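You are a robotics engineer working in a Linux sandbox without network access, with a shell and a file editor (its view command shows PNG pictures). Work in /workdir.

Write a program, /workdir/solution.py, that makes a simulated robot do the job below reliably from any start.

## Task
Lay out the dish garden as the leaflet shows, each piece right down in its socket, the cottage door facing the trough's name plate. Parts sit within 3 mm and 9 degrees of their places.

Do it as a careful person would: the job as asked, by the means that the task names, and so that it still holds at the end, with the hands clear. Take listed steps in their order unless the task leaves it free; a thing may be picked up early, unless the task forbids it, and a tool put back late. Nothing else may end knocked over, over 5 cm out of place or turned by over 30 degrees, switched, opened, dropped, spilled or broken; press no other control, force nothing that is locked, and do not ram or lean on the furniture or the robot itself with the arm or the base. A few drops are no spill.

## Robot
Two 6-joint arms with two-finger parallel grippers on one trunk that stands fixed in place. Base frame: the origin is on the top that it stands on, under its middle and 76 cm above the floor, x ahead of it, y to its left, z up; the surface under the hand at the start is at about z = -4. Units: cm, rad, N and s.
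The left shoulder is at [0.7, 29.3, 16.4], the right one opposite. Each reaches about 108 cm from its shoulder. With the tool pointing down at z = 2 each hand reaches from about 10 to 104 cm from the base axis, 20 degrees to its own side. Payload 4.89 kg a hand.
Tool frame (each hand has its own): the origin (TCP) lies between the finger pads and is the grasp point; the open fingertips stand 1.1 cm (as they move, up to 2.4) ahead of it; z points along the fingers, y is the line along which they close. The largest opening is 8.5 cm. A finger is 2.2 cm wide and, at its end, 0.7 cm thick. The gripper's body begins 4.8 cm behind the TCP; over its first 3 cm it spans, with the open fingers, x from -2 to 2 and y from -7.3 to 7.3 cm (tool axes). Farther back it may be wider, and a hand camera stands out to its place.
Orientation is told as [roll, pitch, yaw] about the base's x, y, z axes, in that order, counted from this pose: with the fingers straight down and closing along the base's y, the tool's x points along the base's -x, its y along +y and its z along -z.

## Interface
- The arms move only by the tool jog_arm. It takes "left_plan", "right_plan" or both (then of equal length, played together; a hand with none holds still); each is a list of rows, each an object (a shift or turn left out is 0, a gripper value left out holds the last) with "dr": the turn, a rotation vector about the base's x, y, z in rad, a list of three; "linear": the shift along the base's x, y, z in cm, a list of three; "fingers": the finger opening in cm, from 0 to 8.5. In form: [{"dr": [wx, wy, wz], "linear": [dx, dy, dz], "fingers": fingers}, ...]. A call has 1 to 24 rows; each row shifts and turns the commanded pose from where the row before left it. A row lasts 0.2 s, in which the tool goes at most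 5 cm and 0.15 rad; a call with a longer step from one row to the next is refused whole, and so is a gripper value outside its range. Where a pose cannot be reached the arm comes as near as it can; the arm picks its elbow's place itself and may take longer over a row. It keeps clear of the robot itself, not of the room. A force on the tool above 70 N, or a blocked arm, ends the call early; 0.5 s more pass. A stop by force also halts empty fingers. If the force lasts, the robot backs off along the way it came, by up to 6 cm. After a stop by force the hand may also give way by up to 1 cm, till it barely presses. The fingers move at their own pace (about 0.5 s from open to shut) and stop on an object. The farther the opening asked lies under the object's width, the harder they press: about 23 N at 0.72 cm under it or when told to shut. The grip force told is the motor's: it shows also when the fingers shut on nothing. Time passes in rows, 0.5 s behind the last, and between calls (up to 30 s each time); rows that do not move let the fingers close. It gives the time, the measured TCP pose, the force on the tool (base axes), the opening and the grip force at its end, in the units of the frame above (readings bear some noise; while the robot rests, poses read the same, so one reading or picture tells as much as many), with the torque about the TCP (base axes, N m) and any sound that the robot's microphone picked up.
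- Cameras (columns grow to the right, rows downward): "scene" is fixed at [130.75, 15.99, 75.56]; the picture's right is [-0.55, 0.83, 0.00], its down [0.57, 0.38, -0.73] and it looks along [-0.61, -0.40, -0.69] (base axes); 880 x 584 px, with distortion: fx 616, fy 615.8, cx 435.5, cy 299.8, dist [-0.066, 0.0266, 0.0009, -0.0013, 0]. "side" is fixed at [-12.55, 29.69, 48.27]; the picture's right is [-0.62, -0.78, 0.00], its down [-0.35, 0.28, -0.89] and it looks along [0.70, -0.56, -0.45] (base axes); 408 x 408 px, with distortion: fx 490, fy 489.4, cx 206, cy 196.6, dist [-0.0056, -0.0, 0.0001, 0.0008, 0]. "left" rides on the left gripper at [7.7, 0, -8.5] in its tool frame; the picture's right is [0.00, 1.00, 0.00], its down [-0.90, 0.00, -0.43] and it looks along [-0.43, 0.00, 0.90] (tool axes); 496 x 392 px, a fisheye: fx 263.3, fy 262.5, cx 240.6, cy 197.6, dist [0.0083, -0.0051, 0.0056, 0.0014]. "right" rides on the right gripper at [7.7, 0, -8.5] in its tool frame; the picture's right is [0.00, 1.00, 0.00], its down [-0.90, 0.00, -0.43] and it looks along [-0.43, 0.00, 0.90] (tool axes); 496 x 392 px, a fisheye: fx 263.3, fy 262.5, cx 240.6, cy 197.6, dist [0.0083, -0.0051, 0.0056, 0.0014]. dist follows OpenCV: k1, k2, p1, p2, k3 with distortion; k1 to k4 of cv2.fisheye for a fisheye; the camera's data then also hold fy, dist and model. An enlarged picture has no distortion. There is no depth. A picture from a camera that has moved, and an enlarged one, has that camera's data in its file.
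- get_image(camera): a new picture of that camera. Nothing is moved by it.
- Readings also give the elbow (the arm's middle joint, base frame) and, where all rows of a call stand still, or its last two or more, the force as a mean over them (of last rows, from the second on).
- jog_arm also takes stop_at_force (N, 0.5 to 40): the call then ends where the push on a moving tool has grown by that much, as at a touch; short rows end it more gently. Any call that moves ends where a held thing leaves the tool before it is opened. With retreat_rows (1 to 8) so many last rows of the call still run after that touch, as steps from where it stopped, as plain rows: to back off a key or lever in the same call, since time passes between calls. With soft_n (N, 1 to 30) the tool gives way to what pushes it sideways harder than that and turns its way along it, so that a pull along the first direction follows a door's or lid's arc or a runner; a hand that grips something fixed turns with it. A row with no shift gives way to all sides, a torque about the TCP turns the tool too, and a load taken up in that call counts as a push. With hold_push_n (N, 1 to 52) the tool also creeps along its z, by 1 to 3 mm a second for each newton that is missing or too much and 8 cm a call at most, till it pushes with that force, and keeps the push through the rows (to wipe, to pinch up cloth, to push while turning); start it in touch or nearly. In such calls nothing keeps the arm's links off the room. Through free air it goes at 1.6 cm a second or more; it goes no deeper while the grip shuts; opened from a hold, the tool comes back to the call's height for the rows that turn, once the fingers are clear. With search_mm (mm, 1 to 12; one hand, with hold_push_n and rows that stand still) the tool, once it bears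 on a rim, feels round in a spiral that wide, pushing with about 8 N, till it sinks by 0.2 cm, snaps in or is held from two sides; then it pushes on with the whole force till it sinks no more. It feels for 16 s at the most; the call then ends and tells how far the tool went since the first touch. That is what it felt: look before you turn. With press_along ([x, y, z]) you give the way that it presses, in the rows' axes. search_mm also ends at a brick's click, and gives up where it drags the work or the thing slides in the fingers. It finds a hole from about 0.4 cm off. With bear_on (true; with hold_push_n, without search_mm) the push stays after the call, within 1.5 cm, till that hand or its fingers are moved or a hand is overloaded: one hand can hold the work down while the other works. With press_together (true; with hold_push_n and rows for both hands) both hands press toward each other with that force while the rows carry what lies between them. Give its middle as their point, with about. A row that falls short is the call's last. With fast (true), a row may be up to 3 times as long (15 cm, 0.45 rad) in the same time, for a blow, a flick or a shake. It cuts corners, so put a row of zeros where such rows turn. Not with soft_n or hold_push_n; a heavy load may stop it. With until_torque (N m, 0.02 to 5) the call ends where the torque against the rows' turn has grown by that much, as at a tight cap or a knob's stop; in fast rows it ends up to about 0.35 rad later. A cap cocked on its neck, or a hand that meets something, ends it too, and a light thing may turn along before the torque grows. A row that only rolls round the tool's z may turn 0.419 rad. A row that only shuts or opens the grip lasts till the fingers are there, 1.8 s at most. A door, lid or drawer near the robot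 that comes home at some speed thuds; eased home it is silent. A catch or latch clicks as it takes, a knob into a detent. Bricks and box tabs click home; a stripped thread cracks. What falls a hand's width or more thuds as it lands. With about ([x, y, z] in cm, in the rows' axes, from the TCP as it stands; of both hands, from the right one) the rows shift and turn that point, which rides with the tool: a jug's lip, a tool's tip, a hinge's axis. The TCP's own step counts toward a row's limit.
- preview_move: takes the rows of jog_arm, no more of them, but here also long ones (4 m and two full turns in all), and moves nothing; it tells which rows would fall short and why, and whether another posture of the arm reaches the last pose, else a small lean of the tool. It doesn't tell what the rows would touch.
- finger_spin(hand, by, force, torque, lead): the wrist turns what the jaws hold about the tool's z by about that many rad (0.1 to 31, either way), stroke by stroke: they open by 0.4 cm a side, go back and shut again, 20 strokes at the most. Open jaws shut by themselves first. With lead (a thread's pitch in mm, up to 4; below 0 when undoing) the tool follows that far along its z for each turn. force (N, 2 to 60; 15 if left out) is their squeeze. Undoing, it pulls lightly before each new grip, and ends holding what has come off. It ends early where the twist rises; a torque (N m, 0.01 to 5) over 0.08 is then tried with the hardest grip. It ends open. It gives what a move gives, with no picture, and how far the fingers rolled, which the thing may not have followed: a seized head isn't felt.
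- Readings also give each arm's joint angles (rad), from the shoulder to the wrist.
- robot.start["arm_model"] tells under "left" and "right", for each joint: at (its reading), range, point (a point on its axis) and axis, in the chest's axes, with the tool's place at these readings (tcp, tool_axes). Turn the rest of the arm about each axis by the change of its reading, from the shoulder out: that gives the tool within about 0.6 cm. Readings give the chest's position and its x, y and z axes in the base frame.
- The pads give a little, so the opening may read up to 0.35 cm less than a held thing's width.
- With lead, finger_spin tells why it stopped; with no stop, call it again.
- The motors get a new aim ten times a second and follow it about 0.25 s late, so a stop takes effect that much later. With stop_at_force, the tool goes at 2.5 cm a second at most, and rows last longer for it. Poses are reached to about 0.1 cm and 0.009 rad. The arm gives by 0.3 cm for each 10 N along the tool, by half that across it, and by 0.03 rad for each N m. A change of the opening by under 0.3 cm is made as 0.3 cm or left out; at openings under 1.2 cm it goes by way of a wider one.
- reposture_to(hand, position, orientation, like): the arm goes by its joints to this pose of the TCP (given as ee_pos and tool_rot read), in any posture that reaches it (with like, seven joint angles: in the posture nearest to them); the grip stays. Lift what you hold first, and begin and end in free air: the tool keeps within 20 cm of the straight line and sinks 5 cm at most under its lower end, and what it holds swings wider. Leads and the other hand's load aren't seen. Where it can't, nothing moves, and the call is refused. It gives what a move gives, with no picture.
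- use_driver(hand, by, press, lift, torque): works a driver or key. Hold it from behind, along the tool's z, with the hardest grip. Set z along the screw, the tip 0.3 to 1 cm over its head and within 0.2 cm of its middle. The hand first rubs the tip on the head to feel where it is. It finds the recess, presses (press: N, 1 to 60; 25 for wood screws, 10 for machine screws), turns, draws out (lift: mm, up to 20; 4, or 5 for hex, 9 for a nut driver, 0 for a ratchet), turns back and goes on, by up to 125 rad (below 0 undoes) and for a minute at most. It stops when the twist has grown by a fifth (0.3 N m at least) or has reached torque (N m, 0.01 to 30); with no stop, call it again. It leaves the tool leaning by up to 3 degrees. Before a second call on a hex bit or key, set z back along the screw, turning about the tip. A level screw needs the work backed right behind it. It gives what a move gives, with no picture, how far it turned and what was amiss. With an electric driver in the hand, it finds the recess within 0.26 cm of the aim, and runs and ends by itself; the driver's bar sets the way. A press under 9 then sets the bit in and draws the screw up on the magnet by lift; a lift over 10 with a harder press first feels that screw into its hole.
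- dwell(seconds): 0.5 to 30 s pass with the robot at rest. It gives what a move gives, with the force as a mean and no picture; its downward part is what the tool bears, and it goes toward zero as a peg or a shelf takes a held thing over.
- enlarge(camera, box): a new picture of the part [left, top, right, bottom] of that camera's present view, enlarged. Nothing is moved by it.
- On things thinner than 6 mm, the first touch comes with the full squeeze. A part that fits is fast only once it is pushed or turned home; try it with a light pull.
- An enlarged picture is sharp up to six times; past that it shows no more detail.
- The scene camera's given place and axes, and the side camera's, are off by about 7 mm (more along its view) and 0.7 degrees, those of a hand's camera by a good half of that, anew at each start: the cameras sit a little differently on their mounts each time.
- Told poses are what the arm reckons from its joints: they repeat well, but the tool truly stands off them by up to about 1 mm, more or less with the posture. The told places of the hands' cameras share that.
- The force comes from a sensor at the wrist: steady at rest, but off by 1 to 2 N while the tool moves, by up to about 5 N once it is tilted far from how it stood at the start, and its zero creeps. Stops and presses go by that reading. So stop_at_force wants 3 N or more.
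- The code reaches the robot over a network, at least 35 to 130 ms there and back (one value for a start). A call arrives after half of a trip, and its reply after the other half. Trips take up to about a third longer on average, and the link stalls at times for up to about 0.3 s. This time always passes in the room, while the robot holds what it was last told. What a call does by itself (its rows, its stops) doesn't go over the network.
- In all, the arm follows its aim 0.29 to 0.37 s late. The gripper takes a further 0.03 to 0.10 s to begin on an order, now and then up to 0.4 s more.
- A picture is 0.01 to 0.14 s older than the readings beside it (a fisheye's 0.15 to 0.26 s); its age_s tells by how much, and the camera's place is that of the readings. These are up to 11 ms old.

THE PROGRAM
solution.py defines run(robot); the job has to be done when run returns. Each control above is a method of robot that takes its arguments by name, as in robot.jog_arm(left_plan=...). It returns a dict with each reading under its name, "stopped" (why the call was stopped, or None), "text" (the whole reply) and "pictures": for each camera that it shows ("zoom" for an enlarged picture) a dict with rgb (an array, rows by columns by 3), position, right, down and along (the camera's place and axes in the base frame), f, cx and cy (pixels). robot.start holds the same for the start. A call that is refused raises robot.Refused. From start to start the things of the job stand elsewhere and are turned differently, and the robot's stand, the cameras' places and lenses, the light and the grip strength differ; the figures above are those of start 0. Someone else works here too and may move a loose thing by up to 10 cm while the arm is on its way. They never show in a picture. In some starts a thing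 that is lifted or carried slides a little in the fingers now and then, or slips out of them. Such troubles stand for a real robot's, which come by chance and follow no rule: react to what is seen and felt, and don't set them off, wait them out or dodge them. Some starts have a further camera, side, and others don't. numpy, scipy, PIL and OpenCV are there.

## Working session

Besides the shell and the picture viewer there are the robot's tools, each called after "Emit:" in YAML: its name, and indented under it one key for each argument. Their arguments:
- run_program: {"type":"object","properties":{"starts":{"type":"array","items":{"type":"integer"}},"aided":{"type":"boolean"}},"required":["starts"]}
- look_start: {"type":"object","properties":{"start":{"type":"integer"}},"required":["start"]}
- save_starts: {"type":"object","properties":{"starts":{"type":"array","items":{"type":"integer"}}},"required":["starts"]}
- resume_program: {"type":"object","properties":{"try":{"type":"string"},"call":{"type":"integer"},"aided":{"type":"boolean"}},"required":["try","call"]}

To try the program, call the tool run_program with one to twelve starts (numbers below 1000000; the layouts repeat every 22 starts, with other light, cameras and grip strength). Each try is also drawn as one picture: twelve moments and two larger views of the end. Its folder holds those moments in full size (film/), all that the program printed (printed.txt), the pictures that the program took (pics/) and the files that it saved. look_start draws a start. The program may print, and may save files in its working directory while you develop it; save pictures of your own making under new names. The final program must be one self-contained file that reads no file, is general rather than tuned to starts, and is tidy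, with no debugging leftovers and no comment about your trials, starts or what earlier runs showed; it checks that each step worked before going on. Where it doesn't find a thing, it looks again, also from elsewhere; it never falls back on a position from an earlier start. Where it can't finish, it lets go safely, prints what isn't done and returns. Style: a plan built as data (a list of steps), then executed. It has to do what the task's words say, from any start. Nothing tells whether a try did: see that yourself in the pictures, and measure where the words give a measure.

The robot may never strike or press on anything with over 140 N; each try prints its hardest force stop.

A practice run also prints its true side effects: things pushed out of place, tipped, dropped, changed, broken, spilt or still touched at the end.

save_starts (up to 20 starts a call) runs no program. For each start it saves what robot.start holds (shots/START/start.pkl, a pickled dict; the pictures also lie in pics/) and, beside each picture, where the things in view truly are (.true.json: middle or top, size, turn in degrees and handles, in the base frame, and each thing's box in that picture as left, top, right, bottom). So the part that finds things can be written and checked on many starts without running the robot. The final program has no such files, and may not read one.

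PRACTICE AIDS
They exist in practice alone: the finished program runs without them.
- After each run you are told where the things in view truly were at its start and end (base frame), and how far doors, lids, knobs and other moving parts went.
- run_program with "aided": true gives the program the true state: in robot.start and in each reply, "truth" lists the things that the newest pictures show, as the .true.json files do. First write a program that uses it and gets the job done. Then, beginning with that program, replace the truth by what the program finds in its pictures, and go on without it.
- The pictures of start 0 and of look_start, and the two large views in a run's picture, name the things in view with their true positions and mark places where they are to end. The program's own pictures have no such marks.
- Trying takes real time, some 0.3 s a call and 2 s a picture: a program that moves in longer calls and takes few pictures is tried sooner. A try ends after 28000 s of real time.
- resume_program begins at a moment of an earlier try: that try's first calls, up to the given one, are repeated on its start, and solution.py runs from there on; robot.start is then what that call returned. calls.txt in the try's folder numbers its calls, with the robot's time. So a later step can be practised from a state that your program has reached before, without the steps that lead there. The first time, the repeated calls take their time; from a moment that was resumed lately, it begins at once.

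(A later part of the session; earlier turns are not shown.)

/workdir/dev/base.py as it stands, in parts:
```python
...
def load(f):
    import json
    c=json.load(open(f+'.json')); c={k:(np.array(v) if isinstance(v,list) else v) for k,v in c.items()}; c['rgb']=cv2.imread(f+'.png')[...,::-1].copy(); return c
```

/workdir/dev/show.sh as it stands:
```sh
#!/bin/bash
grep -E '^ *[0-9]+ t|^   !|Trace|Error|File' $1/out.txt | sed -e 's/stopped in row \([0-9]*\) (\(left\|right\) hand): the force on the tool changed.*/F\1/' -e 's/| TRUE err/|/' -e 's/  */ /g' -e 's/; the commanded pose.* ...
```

Emit:
run_program:
  starts: [50,55,59,63,64,48,53,60,46,54,62,57]
  aided: true

```text
start 50: the program ran to its end; ended at 1547 s after 620 calls; force stops 0; side effects: none; picture: runs/020_start50/film.png
truly, at the start (base frame, cm): cottage middle [47.2, -29.6, -0.7], turned -144.0 degrees; cottage roof middle [39.1, -37.7, -2.3], turned 2.0 degrees; cottage chimney middle [58.4, -21.1, -1.1], turned 57.0 degrees; plug fern middle [104.6, -16.2, 0.1], turned 62.0 degrees; garden toadstool middle [58.3, -13.4, -0.7], turned -104.0 degrees; picket fence middle [40.5, -24.5, -0.8], turned 180.0 degrees; wishing well middle [25.7, -26.8, -1.3], turned 117.0 degrees; plug nerve plant middle [92.1, -39.5, -1.5], turned -48.0 degrees; lantern post middle [55.9, -1.1, -1.8], turned -114.0 degrees; picket fence middle [40.5, -17.4, -0.8], turned 180.0 degrees; garden bridge middle [25.9, -6.9, -2.1], turned 104.0 degrees; lantern firebox middle [109.3, -34.1, -2.8], turned 4.0 degrees; garden toadstool middle [76.6, -0.4, -1.9], turned 46.0 degrees; plug echeveria middle [36.8, -5.3, -0.2], turned 23.0 degrees; lantern roof middle [50.0, -13.0, -1.7], turned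 -131.0 degrees; straw beehive middle [72.8, -5.2, -0.8], turned -57.0 degrees
truly, at the end (base frame, cm): cottage middle [88.4, -23.8, 1.9], turned -180.0 degrees; cottage roof middle [88.4, -23.9, 5.0], turned -180.0 degrees; cottage chimney middle [87.2, -23.9, 6.7], turned 90.0 degrees; plug fern middle [81.7, -24.6, 2.3], turned -75.0 degrees; garden toadstool middle [90.6, -17.9, 1.5], turned -80.0 degrees; picket fence middle [83.4, -12.7, 1.4], turned -180.0 degrees; wishing well middle [84.4, -17.6, 2.5], turned 180.0 degrees; plug nerve plant middle [73.7, -25.0, 1.9], turned -98.0 degrees; lantern post middle [69.6, -13.6, 1.6], turned 157.0 degrees; picket fence middle [89.6, -12.7, 1.4], turned -179.0 degrees; garden bridge middle [76.9, -18.2, 1.3], turned -180.0 degrees; lantern firebox middle [109.3, -34.1, -2.8], turned 4.0 degrees; garden toadstool middle [74.1, -13.2, 1.5], turned 21.0 degrees; plug echeveria middle [69.0, -25.0, 2.0], turned 58.0 degrees; lantern roof middle [50.0, -13.0, -1.7], turned -131.0 degrees; straw beehive middle [69.0, -19.3, 1.5], turned -58.0 degrees
firebox: no hand can take it where it lies
firebox: no hand can take it where it lies
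firebox: no hand can take it where it lies
firebox: no hand can take it where it lies
firebox: no hand can take it where it lies
firebox: no hand can take it where it lies
firebox: no hand can take it where it lies
firebox: no hand can take it where it lies
firebox: no hand can take it where it lies
firebox: no hand can take it where it lies
firebox: no hand can take it where it lies
firebox: no hand can take it where it lies
firebox: no hand can take it where it lies
firebox: no hand can take it where it lies
firebox: no hand can take it where it lies
firebox: no hand can take it where it lies
firebox: no hand can take it where it lies
firebox: no hand can take it where it lies
firebox: no hand can take it where it lies
firebox: no hand can take it where it lies
firebox: no hand can take it where it lies
firebox: no hand can take it where it lies
firebox: no hand can take it where it lies
Not done: firebox, lantern roof

start 55: the program ran to its end; ended at 1159 s after 542 calls; force stops 0; side effects: none; picture: runs/020_start55/film.png
truly, at the start (base frame, cm): cottage middle [48.5, -31.8, -0.7], turned -180.0 degrees; cottage roof middle [56.3, -16.1, -1.1], turned 7.0 degrees; cottage chimney middle [41.5, -6.5, -1.1], turned 143.0 degrees; plug fern middle [108.9, -12.6, -2.8], turned -40.0 degrees; garden toadstool middle [33.1, -39.7, -1.9], turned -122.0 degrees; picket fence middle [40.5, -24.5, -0.8], turned -180.0 degrees; wishing well middle [57.6, -7.5, -0.1], turned -6.0 degrees; plug nerve plant middle [103.1, -39.1, -2.5], turned 12.0 degrees; lantern post middle [62.9, -4.8, -0.6], turned 46.0 degrees; picket fence middle [40.5, -17.4, -0.8], turned 180.0 degrees; garden bridge middle [37.6, -1.4, -1.5], turned 97.0 degrees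; lantern firebox middle [96.8, -20.1, -1.6], turned 73.0 degrees; garden toadstool middle [30.4, -5.4, -0.7], turned -159.0 degrees; plug echeveria middle [25.3, -29.4, -1.4], turned -115.0 degrees; lantern roof middle [49.0, -3.4, -1.7], turned -22.0 degrees; straw beehive middle [92.6, -34.6, -0.8], turned 67.0 degrees
truly, at the end (base frame, cm): cottage middle [88.3, -23.8, 1.9], turned 179.0 degrees; cottage roof middle [88.3, -23.8, 5.0], turned 180.0 degrees; cottage chimney middle [87.1, -23.7, 6.7], turned 90.0 degrees; plug fern middle [81.7, -24.8, 2.3], turned 144.0 degrees; garden toadstool middle [90.7, -17.9, 1.5], turned -9.0 degrees; picket fence middle [83.4, -12.7, 1.4], turned 180.0 degrees; wishing well middle [84.4, -17.6, 2.5], turned 0.0 degrees; plug nerve plant middle [73.7, -24.7, 1.9], turned 62.0 degrees; lantern post middle [69.6, -13.5, 1.6], turned 38.0 degrees; picket fence middle [89.7, -12.7, 1.4], turned -179.0 degrees; garden bridge middle [76.9, -18.1, 1.3], turned 180.0 degrees; lantern firebox middle [69.6, -13.4, 4.2], turned -53.0 degrees; garden toadstool middle [74.1, -13.1, 1.5], turned -128.0 degrees; plug echeveria middle [68.7, -24.8, 2.0], turned -155.0 degrees; lantern roof middle [69.7, -13.4, 5.9], turned -48.0 degrees; straw beehive middle [69.1, -19.3, 1.5], turned -13.0 degrees
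Every piece was seen to sit in its place.

start 59: the program ran to its end; ended at 880 s after 444 calls; force stops 0; side effects: none; picture: runs/020_start59/film.png
truly, at the start (base frame, cm): cottage middle [43.5, -36.8, -0.7], turned -180.0 degrees; cottage roof middle [35.8, -45.4, -2.3], turned -72.0 degrees; cottage chimney middle [25.5, -43.0, -2.3], turned -94.0 degrees; plug fern middle [99.8, -11.2, 0.1], turned -113.0 degrees; garden toadstool middle [58.2, -11.5, -0.7], turned -173.0 degrees; picket fence middle [35.5, -29.5, -0.8], turned -180.0 degrees; wishing well middle [50.0, -24.7, -0.1], turned -134.0 degrees; plug nerve plant middle [97.1, -44.4, -2.6], turned 175.0 degrees; lantern post middle [71.5, -37.2, -0.6], turned 95.0 degrees; picket fence middle [35.5, -22.4, -0.8], turned -180.0 degrees; garden bridge middle [29.5, -32.8, -0.9], turned 100.0 degrees; lantern firebox middle [90.5, -41.8, -2.4], turned 129.0 degrees; garden toadstool middle [50.7, -17.6, -0.7], turned 26.0 degrees; plug echeveria middle [43.3, -10.9, -0.2], turned 149.0 degrees; lantern roof middle [29.8, -45.9, -2.9], turned -178.0 degrees; straw beehive middle [101.1, -24.2, -0.8], turned -88.0 degrees
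truly, at the end (base frame, cm): cottage middle [83.3, -28.8, 1.9], turned -180.0 degrees; cottage roof middle [83.3, -28.8, 5.0], turned -180.0 degrees; cottage chimney middle [82.1, -28.8, 6.7], turned 0.0 degrees; plug fern middle [76.6, -29.9, 2.3], turned 74.0 degrees; garden toadstool middle [85.5, -22.9, 1.5], turned -164.0 degrees; picket fence middle [78.4, -17.7, 1.4], turned -179.0 degrees; wishing well middle [79.3, -22.7, 2.5], turned -180.0 degrees; plug nerve plant middle [68.6, -29.6, 1.9], turned 65.0 degrees; lantern post middle [64.4, -18.6, 1.6], turned -138.0 degrees; picket fence middle [84.6, -17.7, 1.4], turned 0.0 degrees; garden bridge middle [71.8, -23.1, 1.3], turned -180.0 degrees; lantern firebox middle [64.4, -18.6, 4.2], turned 96.0 degrees; garden toadstool middle [69.0, -18.1, 1.5], turned 101.0 degrees; plug echeveria middle [63.7, -29.9, 2.0], turned -155.0 degrees; lantern roof middle [64.4, -18.7, 5.9], turned 148.0 degrees; straw beehive middle [64.0, -24.3, 1.5], turned -175.0 degrees
Every piece was seen to sit in its place.

start 63: the program ran to its end; ended at 945 s after 450 calls; force stops 0; side effects: none; picture: runs/020_start63/film.png
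truly, at the start (base frame, cm): cottage middle [40.1, -39.9, -1.9], turned 113.0 degrees; cottage roof middle [32.1, -40.1, -2.3], turned -174.0 degrees; cottage chimney middle [53.0, -29.8, -1.1], turned 163.0 degrees; plug fern middle [105.4, -39.2, -1.1], turned -50.0 degrees; garden toadstool middle [27.8, -24.8, -1.9], turned -134.0 degrees; picket fence middle [40.5, -24.5, -0.8], turned -180.0 degrees; wishing well middle [57.6, -22.9, -0.1], turned -77.0 degrees; plug nerve plant middle [91.3, -5.4, -0.3], turned -48.0 degrees; lantern post middle [37.0, 1.0, -3.0], turned -6.0 degrees; picket fence middle [40.5, -17.4, -0.8], turned -180.0 degrees; garden bridge middle [45.0, -11.4, -0.9], turned 169.0 degrees; lantern firebox middle [108.6, -28.4, -2.8], turned -19.0 degrees; garden toadstool middle [43.6, -4.5, -0.7], turned 126.0 degrees; plug echeveria middle [24.0, -8.8, -1.4], turned -157.0 degrees; lantern roof middle [58.3, -8.1, -1.7], turned -100.0 degrees; straw beehive middle [77.2, -2.2, -2.0], turned 152.0 degrees
truly, at the end (base frame, cm): cottage middle [88.5, -23.8, 1.9], turned 180.0 degrees; cottage roof middle [88.6, -23.8, 5.0], turned 179.0 degrees; cottage chimney middle [87.4, -23.8, 6.7], turned -179.0 degrees; plug fern middle [81.9, -24.7, 2.3], turned -97.0 degrees; garden toadstool middle [90.8, -17.9, 1.5], turned -93.0 degrees; picket fence middle [83.6, -12.7, 1.4], turned -180.0 degrees; wishing well middle [84.5, -17.6, 2.5], turned -180.0 degrees; plug nerve plant middle [73.6, -24.9, 1.9], turned 164.0 degrees; lantern post middle [69.7, -13.5, 1.6], turned -143.0 degrees; picket fence middle [89.8, -12.6, 1.4], turned -179.0 degrees; garden bridge middle [77.0, -18.0, 1.3], turned -179.0 degrees; lantern firebox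 middle [69.7, -13.4, 4.2], turned 157.0 degrees; garden toadstool middle [74.2, -13.1, 1.5], turned 136.0 degrees; plug echeveria middle [68.8, -24.9, 2.0], turned -151.0 degrees; lantern roof middle [69.7, -13.4, 5.9], turned -132.0 degrees; straw beehive middle [69.2, -19.3, 1.5], turned 65.0 degrees
Every piece was seen to sit in its place.

start 64: the program ran to its end; ended at 897 s after 449 calls; force stops 0; side effects: none; picture: runs/020_start64/film.png
truly, at the start (base frame, cm): cottage middle [35.9, -42.4, -1.9], turned 4.0 degrees; cottage roof middle [25.1, -6.0, -2.2], turned -160.0 degrees; cottage chimney middle [37.7, -25.6, -1.1], turned -35.0 degrees; plug fern middle [87.4, -38.9, 0.1], turned 21.0 degrees; garden toadstool middle [62.3, -8.8, -0.7], turned 120.0 degrees; picket fence middle [35.5, -29.5, -0.8], turned -180.0 degrees; wishing well middle [49.0, -24.9, -0.1], turned -37.0 degrees; plug nerve plant middle [83.3, -2.6, -2.6], turned -168.0 degrees; lantern post middle [24.9, -39.4, -0.6], turned 133.0 degrees; picket fence middle [35.5, -22.4, -0.8], turned -180.0 degrees; garden bridge middle [43.2, -36.5, -0.9], turned -169.0 degrees; lantern firebox middle [89.7, -10.3, -1.6], turned 155.0 degrees; garden toadstool middle [49.7, -33.1, -0.7], turned 21.0 degrees; plug echeveria middle [49.6, -14.5, -0.2], turned 104.0 degrees; lantern roof middle [18.9, -29.0, -2.9], turned 37.0 degrees; straw beehive middle [71.2, -1.2, -2.8], turned -6.0 degrees
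truly, at the end (base frame, cm): cottage middle [83.4, -28.8, 1.9], turned -180.0 degrees; cottage roof middle [83.4, -28.8, 5.0], turned -180.0 degrees; cottage chimney middle [82.2, -28.8, 6.7], turned 0.0 degrees; plug fern middle [76.6, -29.8, 2.3], turned -54.0 degrees; garden toadstool middle [85.7, -22.9, 1.5], turned 118.0 degrees; picket fence middle [78.4, -17.7, 1.4], turned -180.0 degrees; wishing well middle [79.4, -22.6, 2.5], turned 0.0 degrees; plug nerve plant middle [68.5, -29.8, 1.9], turned 110.0 degrees; lantern post middle [64.6, -18.6, 1.6], turned -12.0 degrees; picket fence middle [84.6, -17.7, 1.4], turned 1.0 degrees; garden bridge middle [71.9, -23.2, 1.3], turned 1.0 degrees; lantern firebox middle [64.6, -18.6, 4.2], turned 11.0 degrees; garden toadstool middle [69.0, -18.2, 1.5], turned 46.0 degrees; plug echeveria middle [63.9, -29.8, 2.0], turned 124.0 degrees; lantern roof middle [64.7, -18.6, 5.9], turned 136.0 degrees; straw beehive middle [64.0, -24.5, 1.5], turned -138.0 degrees
Every piece was seen to sit in its place.

start 48: the program ran to its end; ended at 1039 s after 511 calls; force stops 0; side effects: none; picture: runs/020_start48/film.png
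truly, at the start (base frame, cm): cottage middle [37.0, -45.1, -1.9], turned 90.0 degrees; cottage roof middle [49.5, -16.1, -1.1], turned -61.0 degrees; cottage chimney middle [55.4, -35.1, -1.1], turned 75.0 degrees; plug fern middle [82.3, -10.3, 0.1], turned 134.0 degrees; garden toadstool middle [67.6, -9.7, -0.7], turned -81.0 degrees; picket fence middle [35.5, -29.5, -0.8], turned -180.0 degrees; wishing well middle [32.6, -6.0, -1.3], turned 57.0 degrees; plug nerve plant middle [106.2, -34.0, -2.8], turned 83.0 degrees; lantern post middle [41.1, -37.2, -0.6], turned -91.0 degrees; picket fence middle [35.5, -22.4, -0.8], turned 180.0 degrees; garden bridge middle [39.2, -15.1, -0.9], turned 127.0 degrees; lantern firebox middle [92.5, -13.3, -1.6], turned 13.0 degrees; garden toadstool middle [73.3, -10.4, -0.7], turned -144.0 degrees; plug echeveria middle [58.7, -11.3, -0.2], turned -42.0 degrees; lantern roof middle [24.0, -6.5, -2.3], turned -98.0 degrees; straw beehive middle [91.3, -8.9, -0.8], turned -107.0 degrees
truly, at the end (base frame, cm): cottage middle [83.4, -28.9, 1.9], turned -180.0 degrees; cottage roof middle [83.3, -28.8, 5.0], turned 180.0 degrees; cottage chimney middle [82.1, -28.8, 6.7], turned 89.0 degrees; plug fern middle [76.6, -29.9, 2.3], turned 43.0 degrees; garden toadstool middle [85.7, -23.0, 1.5], turned -64.0 degrees; picket fence middle [78.5, -17.8, 1.4], turned 180.0 degrees; wishing well middle [79.4, -22.7, 2.5], turned 0.0 degrees; plug nerve plant middle [68.8, -29.7, 1.9], turned 18.0 degrees; lantern post middle [64.6, -18.5, 1.6], turned -104.0 degrees; picket fence middle [84.7, -17.8, 1.4], turned 0.0 degrees; garden bridge middle [71.8, -23.1, 1.3], turned -180.0 degrees; lantern firebox middle [64.6,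 -18.5, 4.2], turned -97.0 degrees; garden toadstool middle [69.1, -18.2, 1.5], turned -161.0 degrees; plug echeveria middle [63.7, -30.0, 2.0], turned -96.0 degrees; lantern roof middle [64.6, -18.5, 5.9], turned 158.0 degrees; straw beehive middle [64.1, -24.3, 1.5], turned 150.0 degrees
nerve plant: it slipped out of the fingers
Every piece was seen to sit in its place.

start 53: the program ran to its end; ended at 883 s after 434 calls; force stops 0; side effects: none; picture: runs/020_start53/film.png
truly, at the start (base frame, cm): cottage middle [48.5, -31.8, -0.7], turned -180.0 degrees; cottage roof middle [30.4, -3.6, -1.1], turned 74.0 degrees; cottage chimney middle [40.6, -2.3, -2.3], turned 53.0 degrees; plug fern middle [99.9, -18.7, 0.1], turned 63.0 degrees; garden toadstool middle [60.6, -0.7, -1.9], turned -170.0 degrees; picket fence middle [40.5, -24.5, -0.8], turned -180.0 degrees; wishing well middle [58.0, -20.8, -0.1], turned -137.0 degrees; plug nerve plant middle [88.2, -5.6, -0.3], turned -9.0 degrees; lantern post middle [37.8, -11.1, -0.6], turned -26.0 degrees; picket fence middle [40.5, -17.4, -0.8], turned 180.0 degrees; garden bridge middle [58.7, -30.5, -0.9], turned -117.0 degrees; lantern firebox middle [96.6, -34.7, -1.6], turned -91.0 degrees; garden toadstool middle [45.9, -6.7, -0.7], turned -59.0 degrees; plug echeveria middle [54.9, -9.4, -0.2], turned 55.0 degrees; lantern roof middle [53.8, -2.1, -2.2], turned 32.0 degrees; straw beehive middle [103.4, -4.1, -0.8], turned 91.0 degrees
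truly, at the end (base frame, cm): cottage middle [88.5, -23.9, 1.9], turned -180.0 degrees; cottage roof middle [88.5, -23.9, 5.0], turned -180.0 degrees; cottage chimney middle [87.3, -24.0, 6.7], turned 2.0 degrees; plug fern middle [81.8, -24.7, 2.3], turned -79.0 degrees; garden toadstool middle [90.8, -17.9, 1.5], turned 44.0 degrees; picket fence middle [83.6, -12.7, 1.4], turned -180.0 degrees; wishing well middle [84.6, -17.6, 2.5], turned 180.0 degrees; plug nerve plant middle [73.7, -25.0, 1.9], turned -125.0 degrees; lantern post middle [69.7, -13.5, 1.6], turned 51.0 degrees; picket fence middle [89.8, -12.7, 1.4], turned 180.0 degrees; garden bridge middle [77.1, -18.1, 1.3], turned 0.0 degrees; lantern firebox middle [69.7, -13.5, 4.2], turned -149.0 degrees; garden toadstool middle [74.2, -13.1, 1.5], turned -41.0 degrees; plug echeveria middle [69.2, -24.9, 2.0], turned 48.0 degrees; lantern roof middle [69.7, -13.5, 5.9], turned -159.0 degrees; straw beehive middle [69.2, -19.3, 1.5], turned -54.0 degrees
Every piece was seen to sit in its place.

start 60: the program ran to its end; ended at 1679 s after 710 calls; force stops 0; side effects: none; picture: runs/020_start60/film.png
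truly, at the start (base frame, cm): cottage middle [35.5, -44.8, -1.9], turned -176.0 degrees; cottage roof middle [53.1, -30.2, -1.1], turned 98.0 degrees; cottage chimney middle [47.6, -29.1, -1.1], turned -71.0 degrees; plug fern middle [99.1, -23.3, 0.1], turned -115.0 degrees; garden toadstool middle [55.4, -35.8, -0.7], turned 89.0 degrees; picket fence middle [35.5, -29.5, -0.8], turned -180.0 degrees; wishing well middle [33.4, -9.7, -0.1], turned -18.0 degrees; plug nerve plant middle [90.7, -43.1, -1.5], turned 126.0 degrees; lantern post middle [20.7, -23.5, -1.8], turned 59.0 degrees; picket fence middle [35.5, -22.4, -0.8], turned -180.0 degrees; garden bridge middle [23.4, -33.6, -2.0], turned 6.0 degrees; lantern firebox middle [71.8, -4.7, -2.9], turned 8.0 degrees; garden toadstool middle [42.2, -5.8, -1.9], turned 11.0 degrees; plug echeveria middle [20.0, -9.6, -1.4], turned -135.0 degrees; lantern roof middle [24.1, -43.2, -2.9], turned 125.0 degrees; straw beehive middle [102.0, -10.0, -2.0], turned 153.0 degrees
truly, at the end (base frame, cm): cottage middle [83.6, -28.7, 1.9], turned -180.0 degrees; cottage roof middle [83.6, -28.7, 5.0], turned -180.0 degrees; cottage chimney middle [82.4, -28.6, 6.7], turned 90.0 degrees; plug fern middle [76.9, -29.9, 2.3], turned 90.0 degrees; garden toadstool middle [85.8, -22.9, 1.5], turned 147.0 degrees; picket fence middle [78.6, -17.6, 1.4], turned 180.0 degrees; wishing well middle [79.5, -22.6, 2.5], turned 0.0 degrees; plug nerve plant middle [68.9, -29.6, 1.9], turned 47.0 degrees; lantern post middle [64.8, -18.5, 1.6], turned -170.0 degrees; picket fence middle [84.8, -17.6, 1.4], turned 0.0 degrees; garden bridge middle [72.0, -23.0, 1.3], turned 0.0 degrees; lantern firebox middle [64.8, -18.5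, 4.2], turned -116.0 degrees; garden toadstool middle [69.2, -18.0, 1.5], turned 28.0 degrees; plug echeveria middle [64.1, -30.0, 2.0], turned -26.0 degrees; lantern roof middle [64.8, -18.5, 5.9], turned -105.0 degrees; straw beehive middle [64.3, -24.3, 1.5], turned 20.0 degrees
cottage roof: it slipped out of the fingers
Every piece was seen to sit in its place.

start 46: the program ran to its end; ended at 1010 s after 466 calls; force stops 0; side effects: none; picture: runs/020_start46/film.png
truly, at the start (base frame, cm): cottage middle [48.5, -31.8, -0.7], turned -180.0 degrees; cottage roof middle [40.5, -31.8, -1.1], turned -180.0 degrees; cottage chimney middle [38.5, -37.0, -2.3], turned -140.0 degrees; plug fern middle [94.0, -34.8, 0.1], turned 26.0 degrees; garden toadstool middle [33.7, -13.3, -0.7], turned -172.0 degrees; picket fence middle [40.5, -24.5, -0.8], turned -180.0 degrees; wishing well middle [30.3, -27.0, -0.1], turned -138.0 degrees; plug nerve plant middle [95.1, -1.0, -1.5], turned 28.0 degrees; lantern post middle [56.4, -3.9, -0.6], turned -154.0 degrees; picket fence middle [40.5, -17.4, -0.8], turned -180.0 degrees; garden bridge middle [48.9, -1.9, -2.6], turned -13.0 degrees; lantern firebox middle [105.7, -17.6, -1.6], turned 139.0 degrees; garden toadstool middle [26.4, -17.7, -1.9], turned 109.0 degrees; plug echeveria middle [29.1, -40.6, -1.4], turned 54.0 degrees; lantern roof middle [24.2, -24.0, -2.9], turned 72.0 degrees; straw beehive middle [105.5, -36.6, -2.0], turned 84.0 degrees
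truly, at the end (base frame, cm): cottage middle [88.5, -23.7, 1.9], turned 180.0 degrees; cottage roof middle [88.5, -23.7, 5.0], turned -180.0 degrees; cottage chimney middle [87.3, -23.7, 6.7], turned 90.0 degrees; plug fern middle [81.7, -24.7, 2.3], turned -20.0 degrees; garden toadstool middle [90.8, -17.8, 1.5], turned 33.0 degrees; picket fence middle [83.6, -12.7, 1.4], turned -180.0 degrees; wishing well middle [84.5, -17.6, 2.5], turned 0.0 degrees; plug nerve plant middle [73.7, -25.0, 1.9], turned -130.0 degrees; lantern post middle [69.7, -13.5, 1.6], turned -168.0 degrees; picket fence middle [89.8, -12.6, 1.4], turned 180.0 degrees; garden bridge middle [77.1, -18.0, 1.3], turned 180.0 degrees; lantern firebox middle [69.7, -13.6, 4.2], turned -93.0 degrees; garden toadstool middle [74.2, -13.1, 1.5], turned 148.0 degrees; plug echeveria middle [69.2, -24.7, 2.0], turned 95.0 degrees; lantern roof middle [69.7, -13.6, 5.9], turned 121.0 degrees; straw beehive middle [69.3, -19.3, 1.5], turned -2.0 degrees
Every piece was seen to sit in its place.

start 54: the program ran to its end; ended at 1253 s after 611 calls; force stops 0; side effects: none; picture: runs/020_start54/film.png
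truly, at the start (base frame, cm): cottage middle [35.4, -44.8, -1.9], turned -159.0 degrees; cottage roof middle [42.5, -35.3, -1.1], turned 150.0 degrees; cottage chimney middle [42.3, -9.4, -1.1], turned 161.0 degrees; plug fern middle [89.6, -43.3, -1.1], turned 156.0 degrees; garden toadstool middle [20.1, -24.0, -1.9], turned -37.0 degrees; picket fence middle [35.5, -29.5, -0.8], turned -180.0 degrees; wishing well middle [29.2, -8.6, -0.1], turned 120.0 degrees; plug nerve plant middle [106.1, -26.8, -2.5], turned 97.0 degrees; lantern post middle [20.0, -38.6, -1.8], turned 16.0 degrees; picket fence middle [35.5, -22.4, -0.8], turned -180.0 degrees; garden bridge middle [56.0, -23.8, -0.9], turned -46.0 degrees; lantern firebox middle [94.9, -43.8, -2.8], turned 42.0 degrees; garden toadstool middle [75.2, -8.9, -0.7], turned 51.0 degrees; plug echeveria middle [60.1, -10.2, -0.2], turned 123.0 degrees; lantern roof middle [21.7, -29.3, -2.9], turned -110.0 degrees; straw beehive middle [95.1, -11.6, -0.8], turned -76.0 degrees
truly, at the end (base frame, cm): cottage middle [83.9, -28.3, 1.9], turned 179.0 degrees; cottage roof middle [83.9, -28.4, 5.0], turned 180.0 degrees; cottage chimney middle [82.8, -28.4, 6.7], turned 180.0 degrees; plug fern middle [77.3, -29.4, 2.3], turned 126.0 degrees; garden toadstool middle [86.3, -22.5, 1.5], turned -18.0 degrees; picket fence middle [79.1, -17.0, 1.4], turned 179.0 degrees; wishing well middle [80.0, -22.1, 2.5], turned -1.0 degrees; plug nerve plant middle [68.0, -29.5, 2.0], turned -56.0 degrees; lantern post middle [65.2, -17.8, 1.6], turned -134.0 degrees; picket fence middle [85.3, -17.1, 1.4], turned -1.0 degrees; garden bridge middle [72.5, -22.5, 1.3], turned -1.0 degrees; lantern firebox middle [65.3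, -17.8, 4.2], turned -2.0 degrees; garden toadstool middle [69.7, -17.5, 1.5], turned 24.0 degrees; plug echeveria middle [64.6, -29.1, 2.0], turned 57.0 degrees; lantern roof middle [65.3, -17.8, 5.9], turned 42.0 degrees; straw beehive middle [64.7, -23.7, 1.5], turned 167.0 degrees
nerve plant: it slipped out of the fingers
well: it slipped out of the fingers
nerve plant: the fingers closed on nothing
Every piece was seen to sit in its place.

start 62: the program ran to its end; ended at 979 s after 498 calls; force stops 0; side effects: none; picture: runs/020_start62/film.png
truly, at the start (base frame, cm): cottage middle [34.6, -44.9, -1.9], turned 111.0 degrees; cottage roof middle [33.1, -8.7, -1.1], turned 151.0 degrees; cottage chimney middle [40.0, -16.7, -1.1], turned 37.0 degrees; plug fern middle [87.2, -38.6, 0.1], turned 124.0 degrees; garden toadstool middle [20.2, -27.9, -1.9], turned -168.0 degrees; picket fence middle [35.5, -29.5, -0.8], turned 180.0 degrees; wishing well middle [40.0, -11.5, -0.1], turned 113.0 degrees; plug nerve plant middle [105.5, -14.0, -1.5], turned -53.0 degrees; lantern post middle [18.2, -10.2, -3.0], turned -86.0 degrees; picket fence middle [35.5, -22.4, -0.8], turned 180.0 degrees; garden bridge middle [54.8, -30.4, -0.9], turned 93.0 degrees; lantern firebox middle [100.5, -28.1, -1.6], turned 65.0 degrees; garden toadstool middle [54.7, -21.1, -0.7], turned 109.0 degrees; plug echeveria middle [22.1, -33.7, -1.4], turned 173.0 degrees; lantern roof middle [26.8, -45.7, -2.9], turned 35.0 degrees; straw beehive middle [102.8, -44.0, -2.0], turned 170.0 degrees
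truly, at the end (base frame, cm): cottage middle [83.5, -28.8, 1.9], turned -180.0 degrees; cottage roof middle [83.5, -28.8, 5.0], turned -180.0 degrees; cottage chimney middle [82.3, -28.8, 6.7], turned 1.0 degrees; plug fern middle [76.8, -29.9, 2.3], turned 76.0 degrees; garden toadstool middle [85.8, -22.8, 1.5], turned -138.0 degrees; picket fence middle [78.6, -17.7, 1.4], turned -179.0 degrees; wishing well middle [79.5, -22.6, 2.5], turned 0.0 degrees; plug nerve plant middle [68.7, -29.9, 1.9], turned 169.0 degrees; lantern post middle [64.7, -18.6, 1.6], turned -152.0 degrees; picket fence middle [84.8, -17.8, 1.4], turned 0.0 degrees; garden bridge middle [72.0, -23.1, 1.3], turned 180.0 degrees; lantern firebox middle [64.7, -18.6, 4.2], turned -24.0 degrees; garden toadstool middle [69.2, -18.1, 1.5], turned 167.0 degrees; plug echeveria middle [63.8, -30.0, 2.0], turned -84.0 degrees; lantern roof middle [64.6, -18.6, 5.9], turned 29.0 degrees; straw beehive middle [64.2, -24.2, 1.5], turned 102.0 degrees
Every piece was seen to sit in its place.

start 57: the program ran to its end; ended at 934 s after 467 calls; force stops 0; side effects: none; picture: runs/020_start57/film.png
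truly, at the start (base frame, cm): cottage middle [43.5, -36.8, -0.7], turned -180.0 degrees; cottage roof middle [34.8, -8.6, -1.1], turned 10.0 degrees; cottage chimney middle [26.6, -15.3, -1.1], turned -83.0 degrees; plug fern middle [78.2, -10.1, 0.1], turned -175.0 degrees; garden toadstool middle [40.8, -20.9, -0.7], turned -109.0 degrees; picket fence middle [35.5, -29.5, -0.8], turned -180.0 degrees; wishing well middle [53.1, -36.3, -0.1], turned 57.0 degrees; plug nerve plant middle [100.4, -45.8, -1.5], turned -28.0 degrees; lantern post middle [37.3, -45.9, -1.8], turned 50.0 degrees; picket fence middle [35.5, -22.4, -0.8], turned -180.0 degrees; garden bridge middle [19.8, -42.7, -2.1], turned 52.0 degrees; lantern firebox middle [101.4, -16.1, -1.6], turned -30.0 degrees; garden toadstool middle [28.8, -8.4, -0.7], turned 31.0 degrees; plug echeveria middle [44.0, -9.4, -0.2], turned -27.0 degrees; lantern roof middle [28.0, -42.1, -2.9], turned -121.0 degrees; straw beehive middle [105.9, -22.4, -2.0], turned 143.0 degrees
truly, at the end (base frame, cm): cottage middle [83.6, -28.8, 1.9], turned -180.0 degrees; cottage roof middle [83.6, -28.8, 5.0], turned -180.0 degrees; cottage chimney middle [82.4, -28.8, 6.7], turned -90.0 degrees; plug fern middle [77.0, -29.9, 2.3], turned 155.0 degrees; garden toadstool middle [85.9, -22.9, 1.5], turned -93.0 degrees; picket fence middle [78.7, -17.7, 1.4], turned -180.0 degrees; wishing well middle [79.6, -22.6, 2.5], turned -1.0 degrees; plug nerve plant middle [68.8, -29.9, 1.9], turned -118.0 degrees; lantern post middle [64.8, -18.6, 1.6], turned 134.0 degrees; picket fence middle [84.9, -17.7, 1.4], turned 0.0 degrees; garden bridge middle [72.1, -23.1, 1.3], turned 180.0 degrees; lantern firebox middle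 [64.8, -18.5, 4.2], turned -155.0 degrees; garden toadstool middle [69.3, -18.1, 1.5], turned 46.0 degrees; plug echeveria middle [64.3, -29.9, 2.0], turned 55.0 degrees; lantern roof middle [64.8, -18.5, 5.9], turned -31.0 degrees; straw beehive middle [64.3, -24.3, 1.5], turned 96.0 degrees
Every piece was seen to sit in its place.
```

```bash
cd /workdir && cat > dev/ev.py <<'E'
import sys,json,glob,re,numpy as np
NOM={'plug echeveria':[(-10.8,-5.6,2.0)],'plug nerve plant':[(-6,-5.5,1.9)],'plug fern':[(2,-5.5,2.3)],'cottage':[(8.7,-4.5,1.9)],'cottage roof':[(8.7,-4.5,5.0)],'cottage chimney':[(7.5,-4.5,6.7)],
'straw beehive':[(-10.6,0,1.5)],'garden bridge':[(-2.8,1.2,1.3)],'wishing well':[(4.7,1.7,2.5)],'garden toadstool':[(-5.6,6.2,1.5),(11,1.4,1.5)],'picket fence':[(3.8,6.6,1.4),(10,6.6,1.4)],
'lantern post':[(-10.1,5.8,1.6)],'lantern firebox':[(-10.1,5.8,4.2)],'lantern roof':[(-10.1,5.8,5.9)]}
PER={'cottage':360,'cottage roof':360,'cottage chimney':90,'garden bridge':180,'wishing well':180,'picket fence':180}
def judge(things):
    """things: (name, centre, yaw, tilt)"""
    o=np.array(next(c for n,c,_,_ in things if n=='cottage'))[:2]-(8.7,-4.5)
    P=[(n,np.array(c),y,t,np.array(min(NOM[n],key=lambda p:np.linalg.norm(np.array(c)[:2]-o-p[:2])))) for n,c,y,t in things if n in NOM]
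    G=[p for p in P if 'plug' not in p[0] and np.linalg.norm(p[1][:2]-o-p[4][:2])<1]
    A=np.array([p[4][:2] for p in G]); B=np.array([p[1][:2] for p in G]); a,b=A-A.mean(0),B-B.mean(0)
    th=np.arctan2((a[:,0]*b[:,1]-a[:,1]*b[:,0]).sum(),(a*b).sum()); R=np.array([[np.cos(th),-np.sin(th)],[np.sin(th),np.cos(th)]]); t=B.mean(0)-R@A.mean(0)
    bad=[]; worst=np.zeros(3)
    for n,c,y,tl,p in P:
        d=np.linalg.norm(c[:2]-R@p[:2]-t); dz=abs(c[2]-p[2]); per=PER.get(n); dy=abs((y-180-np.degrees(th)+per/2)%per-per/2) if per else 0
        if d>(.42 if 'plug' in n else .25) or dz>.15 or dy>7 or (tl or 0)>5: bad.append(f'{n} d{d:.2f} dz{dz:.1f} yaw{dy:.0f} tilt{tl}')
        elif 'plug' not in n: worst=np.maximum(worst,[d,dz,max(dy,tl or 0)])
    drift=t-[79.8,-19.275]; drift-=np.round(drift/5)*5
    return f"n{len(P)} drift {drift.round(2)} {np.degrees(th):.1f}deg worst {worst.round(2)} "+('BAD '+'; '.join(bad) if bad else 'ok')
if __name__=='__main__':
    for run in sorted(glob.glob('/workdir/runs/'+sys.argv[1]+'_*')):
        T=json.load(open(run+'/end.json'))['things']; out=open(run+'/out.txt').read()
        print(run[14:],judge([(t['name'],t['centre'],t['yaw'],t['tilt']) for t in T]),'| lean',re.findall(r'(\w+ \w+) leant on something, up to (\d+)',out),'sound',len(re.findall('sound',out)),out.splitlines()[-1].split('end')[1][:30])
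E
python dev/ev.py 020
```

```text
020_start46 n16 drift [0.03 0.  ] 0.3deg worst [0.12 0.   0.32] ok | lean [] sound 0  cpu 159.45 real 2333.13 [] 
020_start48 n16 drift [-0.13 -0.07] -0.2deg worst [0.09 0.   0.78] ok | lean [] sound 0  cpu 126.42 real 2509.30 [] 
020_start50 n16 drift [-0.13 -0.08] 0.1deg worst [0.1  0.   0.85] BAD lantern firebox d44.73 dz7.0 yaw0 tilt0; lantern roof d19.56 dz7.6 yaw0 tilt0 | lean [] sound 0  cpu 463.32 real 3425.51 ['fir
020_start53 n16 drift [ 0.01 -0.05] -0.1deg worst [0.15 0.   2.15] ok | lean [('right forearm', '14'), ('right forearm', '24'), ('right forearm', '26'), ('right forearm', '26')] sound 0  cpu 101.61 real 2051.65 [] 
020_start54 n16 drift [0.48 0.55] -0.6deg worst [0.12 0.   0.56] BAD picket fence d0.17 dz0.0 yaw0 tilt7; plug nerve plant d1.27 dz0.1 yaw0 tilt74; picket fence d0.13 dz0.0 yaw0 tilt6 | lean [] sound 0  cpu 157.91 real 2742.54 [] 
020_start55 n16 drift [-0.13 -0.  ] -0.2deg worst [0.12 0.   1.16] ok | lean [('right forearm', '5'), ('right forearm', '5')] sound 0  cpu 151.61 real 2586.96 [] 
020_start57 n16 drift [ 0.1  -0.03] 0.1deg worst [0.08 0.   1.05] ok | lean [] sound 0  cpu 141.77 real 2154.96 [] 
020_start59 n16 drift [-0.22 -0.07] 0.2deg worst [0.13 0.   0.76] ok | lean [] sound 0  cpu 121.91 real 2144.37 [] 
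020_start60 n16 drift [0.06 0.04] 0.2deg worst [0.12 0.   0.23] ok | lean [] sound 0  cpu 269.03 real 3704.24 [] 
020_start62 n16 drift [-0.   -0.04] 0.1deg worst [0.14 0.   0.88] ok | lean [('right forearm', '6')] sound 0  cpu 126.83 real 2224.72 [] 
020_start63 n16 drift [0.02 0.01] -0.0deg worst [0.09 0.   1.01] ok | lean [] sound 0  cpu 139.59 real 2235.67 [] 
020_start64 n16 drift [-0.11 -0.08] 0.3deg worst [0.15 0.   0.65] ok | lean [] sound 0  cpu 111.13 real 2075.07 [] 
```

```bash
cd /workdir && bash dev/show.sh runs/020_start54 185 | grep -v ' found ' | grep -E 'nerve|SLID|^ *!|SETBACK|touch|search|gripped' | cut -c1-185 | head -90
```

```text
 20 t78 c40 study nerve plant q 0.79 foot [30.64 -2.61 -4. ] tilt 0.0 yaw 4 S | [-0.69 -0.05 0.95] tilt 87 yaw 97.0 foot -4.7
 27 t150 c67 gripped 2.88 2.40 [0.6, 0.1, 1.5] 
 29 t166 c77 touch [ 0.02 0.02 -0.01] [0.1, -0.7, 2.6] True 
 31 t169 c81 move nerve plant right seat w2.40 cost 1.8 tilts 30/30 cam low tip-foot [ 0.5 -0.13 1.98] 
 32 t185 c86 confirm nerve plant q 0.59 foot [30.53 -2.5 -3.99] tilt 0.0 yaw 6 S True | [-0.8 0.06 0.96] tilt 87 yaw 97.0 foot -4.7
 33 t185 c86 move nerve plant right seat w2.40 cost 1.5 tilts 30/30 cam low tip-foot [ 0.5 -0.13 1.98] 
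 34 t194 c90 gripped 2.24 2.40 [1.7, 0.6, -0.2] 
 35 t208 c98 sight nerve plant q 0.39 foot [-5.61 -5.35 1.36] tilt 5.1 yaw -135 moved [ 0.33 0.18 -0.1 ] 4.96 | [0.86 0.5 0.9 ] tilt 85 yaw -28.0 foot 0.8 REG [('track', 0.89), ('r', 0.
 36 t214 c101 touch [-0.07 -0.05 1.08] [-2.1, -0.7, 0.4] True 
 ! 102 stopped in row 3 (right hand): it sank and bears again, or is held from two sides
 37 t229 c102 search [-0.11 -0.28 0.82] [-1.9, 0.4, 0.9] clock: 228.8 left_ee_pos: [46.44, 53.33, 24.97] left_tool_rot: [0.002, -0.002, 0.604] left 
 38 t230 c103 touch [-0.07 -0.18 0.78] [-1.6, 0.4, 0.9] True 
 39 t233 c107 sight nerve plant q 0.50 foot [-5.81 -5.39 1.5 ] tilt 2.9 yaw -135 moved [0.15 0.16 0.01] 3.22 | [0.96 0.59 0.55] tilt 65 yaw 8.0 foot 0.6 REG [('r', 0.82, [0.12, 0.15]), 
 40 t239 c110 touch [-0.05 -0.03 0.76] [-2.2, 0.0, 0.4] True 
 41 t257 c111 search [ 0.16 -0.12 0.65] [2.7, 3.3, 6.8] clock: 256.7 left_ee_pos: [46.43, 53.35, 24.97] left_tool_rot: [0.002, -0.002, 0.604] left 
 42 t258 c112 touch [ 0.16 -0.13 0.68] [0.5, 2.7, 0.7] True 
 43 t261 c116 sight nerve plant q 0.54 foot [-5.98 -5.51 1.58] tilt 0.8 yaw -135 moved [-0.02 -0.06 0.08] 0.72 | [1.08 0.58 0.43] tilt 53 yaw 12.0 foot 0.6 REG [('r', 0.84, [0.2, -0.08]
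 44 t263 c117 SETBACK nerve plant it slipped out of the fingers 
 45 t266 c120 SLID [ 0.09 -0.06 -0. ] 0.00 REG [('track', 0.89)]
 46 t266 c121 check nerve plant q 0.52 foot [-6.05 -5.56 -0.19] tilt 6.9 yaw 1 off [-0.37 0.02 0.39] | [0.71 0.48 0.24] tilt 73 yaw -47.0 foot -1.0 REG [('s', 0.9, [-0.0, -0.0]), ('r', 
 47 t280 c126 check nerve plant q 0.40 foot [-6.1 -5.49 -0.63] tilt 0.3 yaw 0 off [-0.14 0.05 -0.04] | [ 0.95 0.51 -0.19] tilt 73 yaw -47.0 foot -1.0 REG [('s', 0.9, [-0.0, -0.0]), ('r'
 51 t302 c134 gripped 3.77 2.40 [0.3, 0.3, 0.0] 
 53 t318 c144 touch [-0.01 -0.01 -0.02] [-1.3, 0.4, 0.7] True 
 58 t341 c156 gripped 3.60 3.60 [0.2, 0.6, 0.8] 
 60 t364 c167 touch [-0.03 -0.01 0.03] [0.4, 0.5, 0.9] True 
 65 t386 c179 gripped 5.40 5.40 [0.0, 0.1, 0.4] 
 67 t405 c190 touch [0.05 0.01 0.05] [0.1, -0.1, 1.0] True 
 73 t428 c205 gripped 1.40 1.40 [0.2, 0.5, 0.6] 
 75 t444 c215 touch [ 0.01 -0.02 0.05] [0.3, 0.0, 0.7] True 
 80 t460 c226 gripped 2.52 2.60 [1.9, -0.1, 0.0] 
 82 t478 c237 touch [-0.01 -0.07 0.9 ] [-1.6, -0.6, -0.9] True 
 ! 238 stopped in row 3 (right hand): it sank and bears again, or is held from two sides
 83 t486 c238 search [ 0.05 -0.19 0.03] [-0.3, -0.8, -1.1] clock: 486.4 left_ee_pos: [46.43, 53.36, 24.95] left_tool_rot: [0.002, -0.002, 0.604] left 
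 88 t512 c251 gripped 2.44 2.42 [-0.5, -0.5, 1.7] 
 90 t529 c261 touch [0.04 0.01 0.03] [0.1, 0.1, 2.5] True 
 95 t551 c273 gripped 3.00 3.00 [0.4, 1.0, 0.2] 
 ! 276 stopped in row 13 (left hand): the held thing left the tool
 96 t557 c276 SETBACK well it slipped out of the fingers 
102 t594 c295 gripped 3.00 3.00 [-0.2, 0.3, 0.5] 
104 t617 c306 touch [0.05 0.07 0.03] [0.4, 0.0, 0.9] True 
109 t636 c317 gripped 2.44 2.50 [0.3, 0.0, -0.1] 
111 t650 c327 touch [0.07 0.06 0.07] [-0.4, 0.5, 0.5] True 
116 t670 c338 gripped 2.48 2.50 [-0.5, 0.2, -0.1] 
118 t692 c349 touch [0.02 0.04 0.11] [0.8, 0.2, 0.1] True 
123 t715 c361 gripped 4.61 4.60 [0.3, -0.6, 2.7] 
125 t733 c371 touch [ 0.01 -0.01 0.09] [-0.1, -0.2, 2.7] True 
130 t751 c382 gripped 0.48 0.44 [0.7, 1.3, 0.1] 
132 t777 c394 touch [0.01 0.03 0.05] [0.7, 0.7, 3.1] True 
137 t800 c406 gripped 1.20 1.20 [1.9, 1.8, -0.1] 
139 t826 c418 touch [ 0.01 -0.01 0.05] [1.3, 1.0, 2.7] True 
144 t857 c432 gripped 2.28 2.30 [1.1, 0.3, -0.6] 
146 t871 c442 touch [ 0.01 -0.01 0.04] [0.5, 1.0, 0.5] True 
151 t904 c456 gripped 3.36 3.40 [0.8, 0.6, 0.2] 
153 t923 c467 touch [ 0.01 -0.01 0.03] [0.1, 0.0, 3.1] True 
156 t956 c481 inspect nerve plant q 0.39 foot [-5.94 -5.47 -0.57] tilt 0.6 yaw 0 off [0.02 0.04 0.03] | [ 1. 0.6 -0.12] tilt 73 yaw -47.0 foot -1.0
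157 t963 c486 check nerve plant q 0.49 foot [-5.88 -5.86 -0.05] tilt 13.9 yaw 1 off [-0.21 0.16 0.48] | [0.77 0.73 0.32] tilt 73 yaw -47.0 foot -1.0 REG [('track', 0.81), ('s', 0.81, [0
172 t971 c491 study nerve plant q 0.44 foot [-6.35 -5.58 0.6 ] tilt 0.0 yaw 9 S | [0.6 0.52 1.04] tilt 73 yaw -47.0 foot -1.0
173 t1205 c591 move nerve plant left seat w2.40 cost 1.4 tilts 20/20 cam low tip-foot [ 0.49 -0.28 1.89] REG [('track', 0.77), ('track', 0.77)]
174 t1222 c596 confirm nerve plant q 0.54 foot [-6.2 -5.63 0.6 ] tilt 0.0 yaw 11 S True | [0.75 0.46 1.05] tilt 73 yaw -47.0 foot -1.0
175 t1222 c596 move nerve plant left seat w2.40 cost 0.9 tilts 20/20 cam low tip-foot [ 0.49 -0.28 1.89] 
176 t1231 c600 gripped 1.16 2.40 [-2.9, -1.4, 19.4] 
177 t1231 c600 SETBACK nerve plant the fingers closed on nothing 
178 t1234 c603 SLID [ 0.35 0.56 -0.01] -0.01 REG [('track', 0.66)]
179 t1234 c604 check nerve plant q 0.56 foot [-6.04 -5.1 0.5 ] tilt 12.6 yaw -1 off [ 0.03 -0.17 1.03] | [1.19 0.12 0.88] tilt 74 yaw -56.0 foot -0.9 REG [('s', 0.79, [0.01, -0.0]), ('l
180 t1242 c608 check nerve plant q 0.43 foot [-6.07 -5.45 -0.65] tilt 0.4 yaw -0 off [-0.03 0.03 -0.05] | [ 1.13 0.32 -0.21] tilt 74 yaw -56.0 foot -0.9 REG [('s', 0.79, [0.01, -0.0]), 
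```

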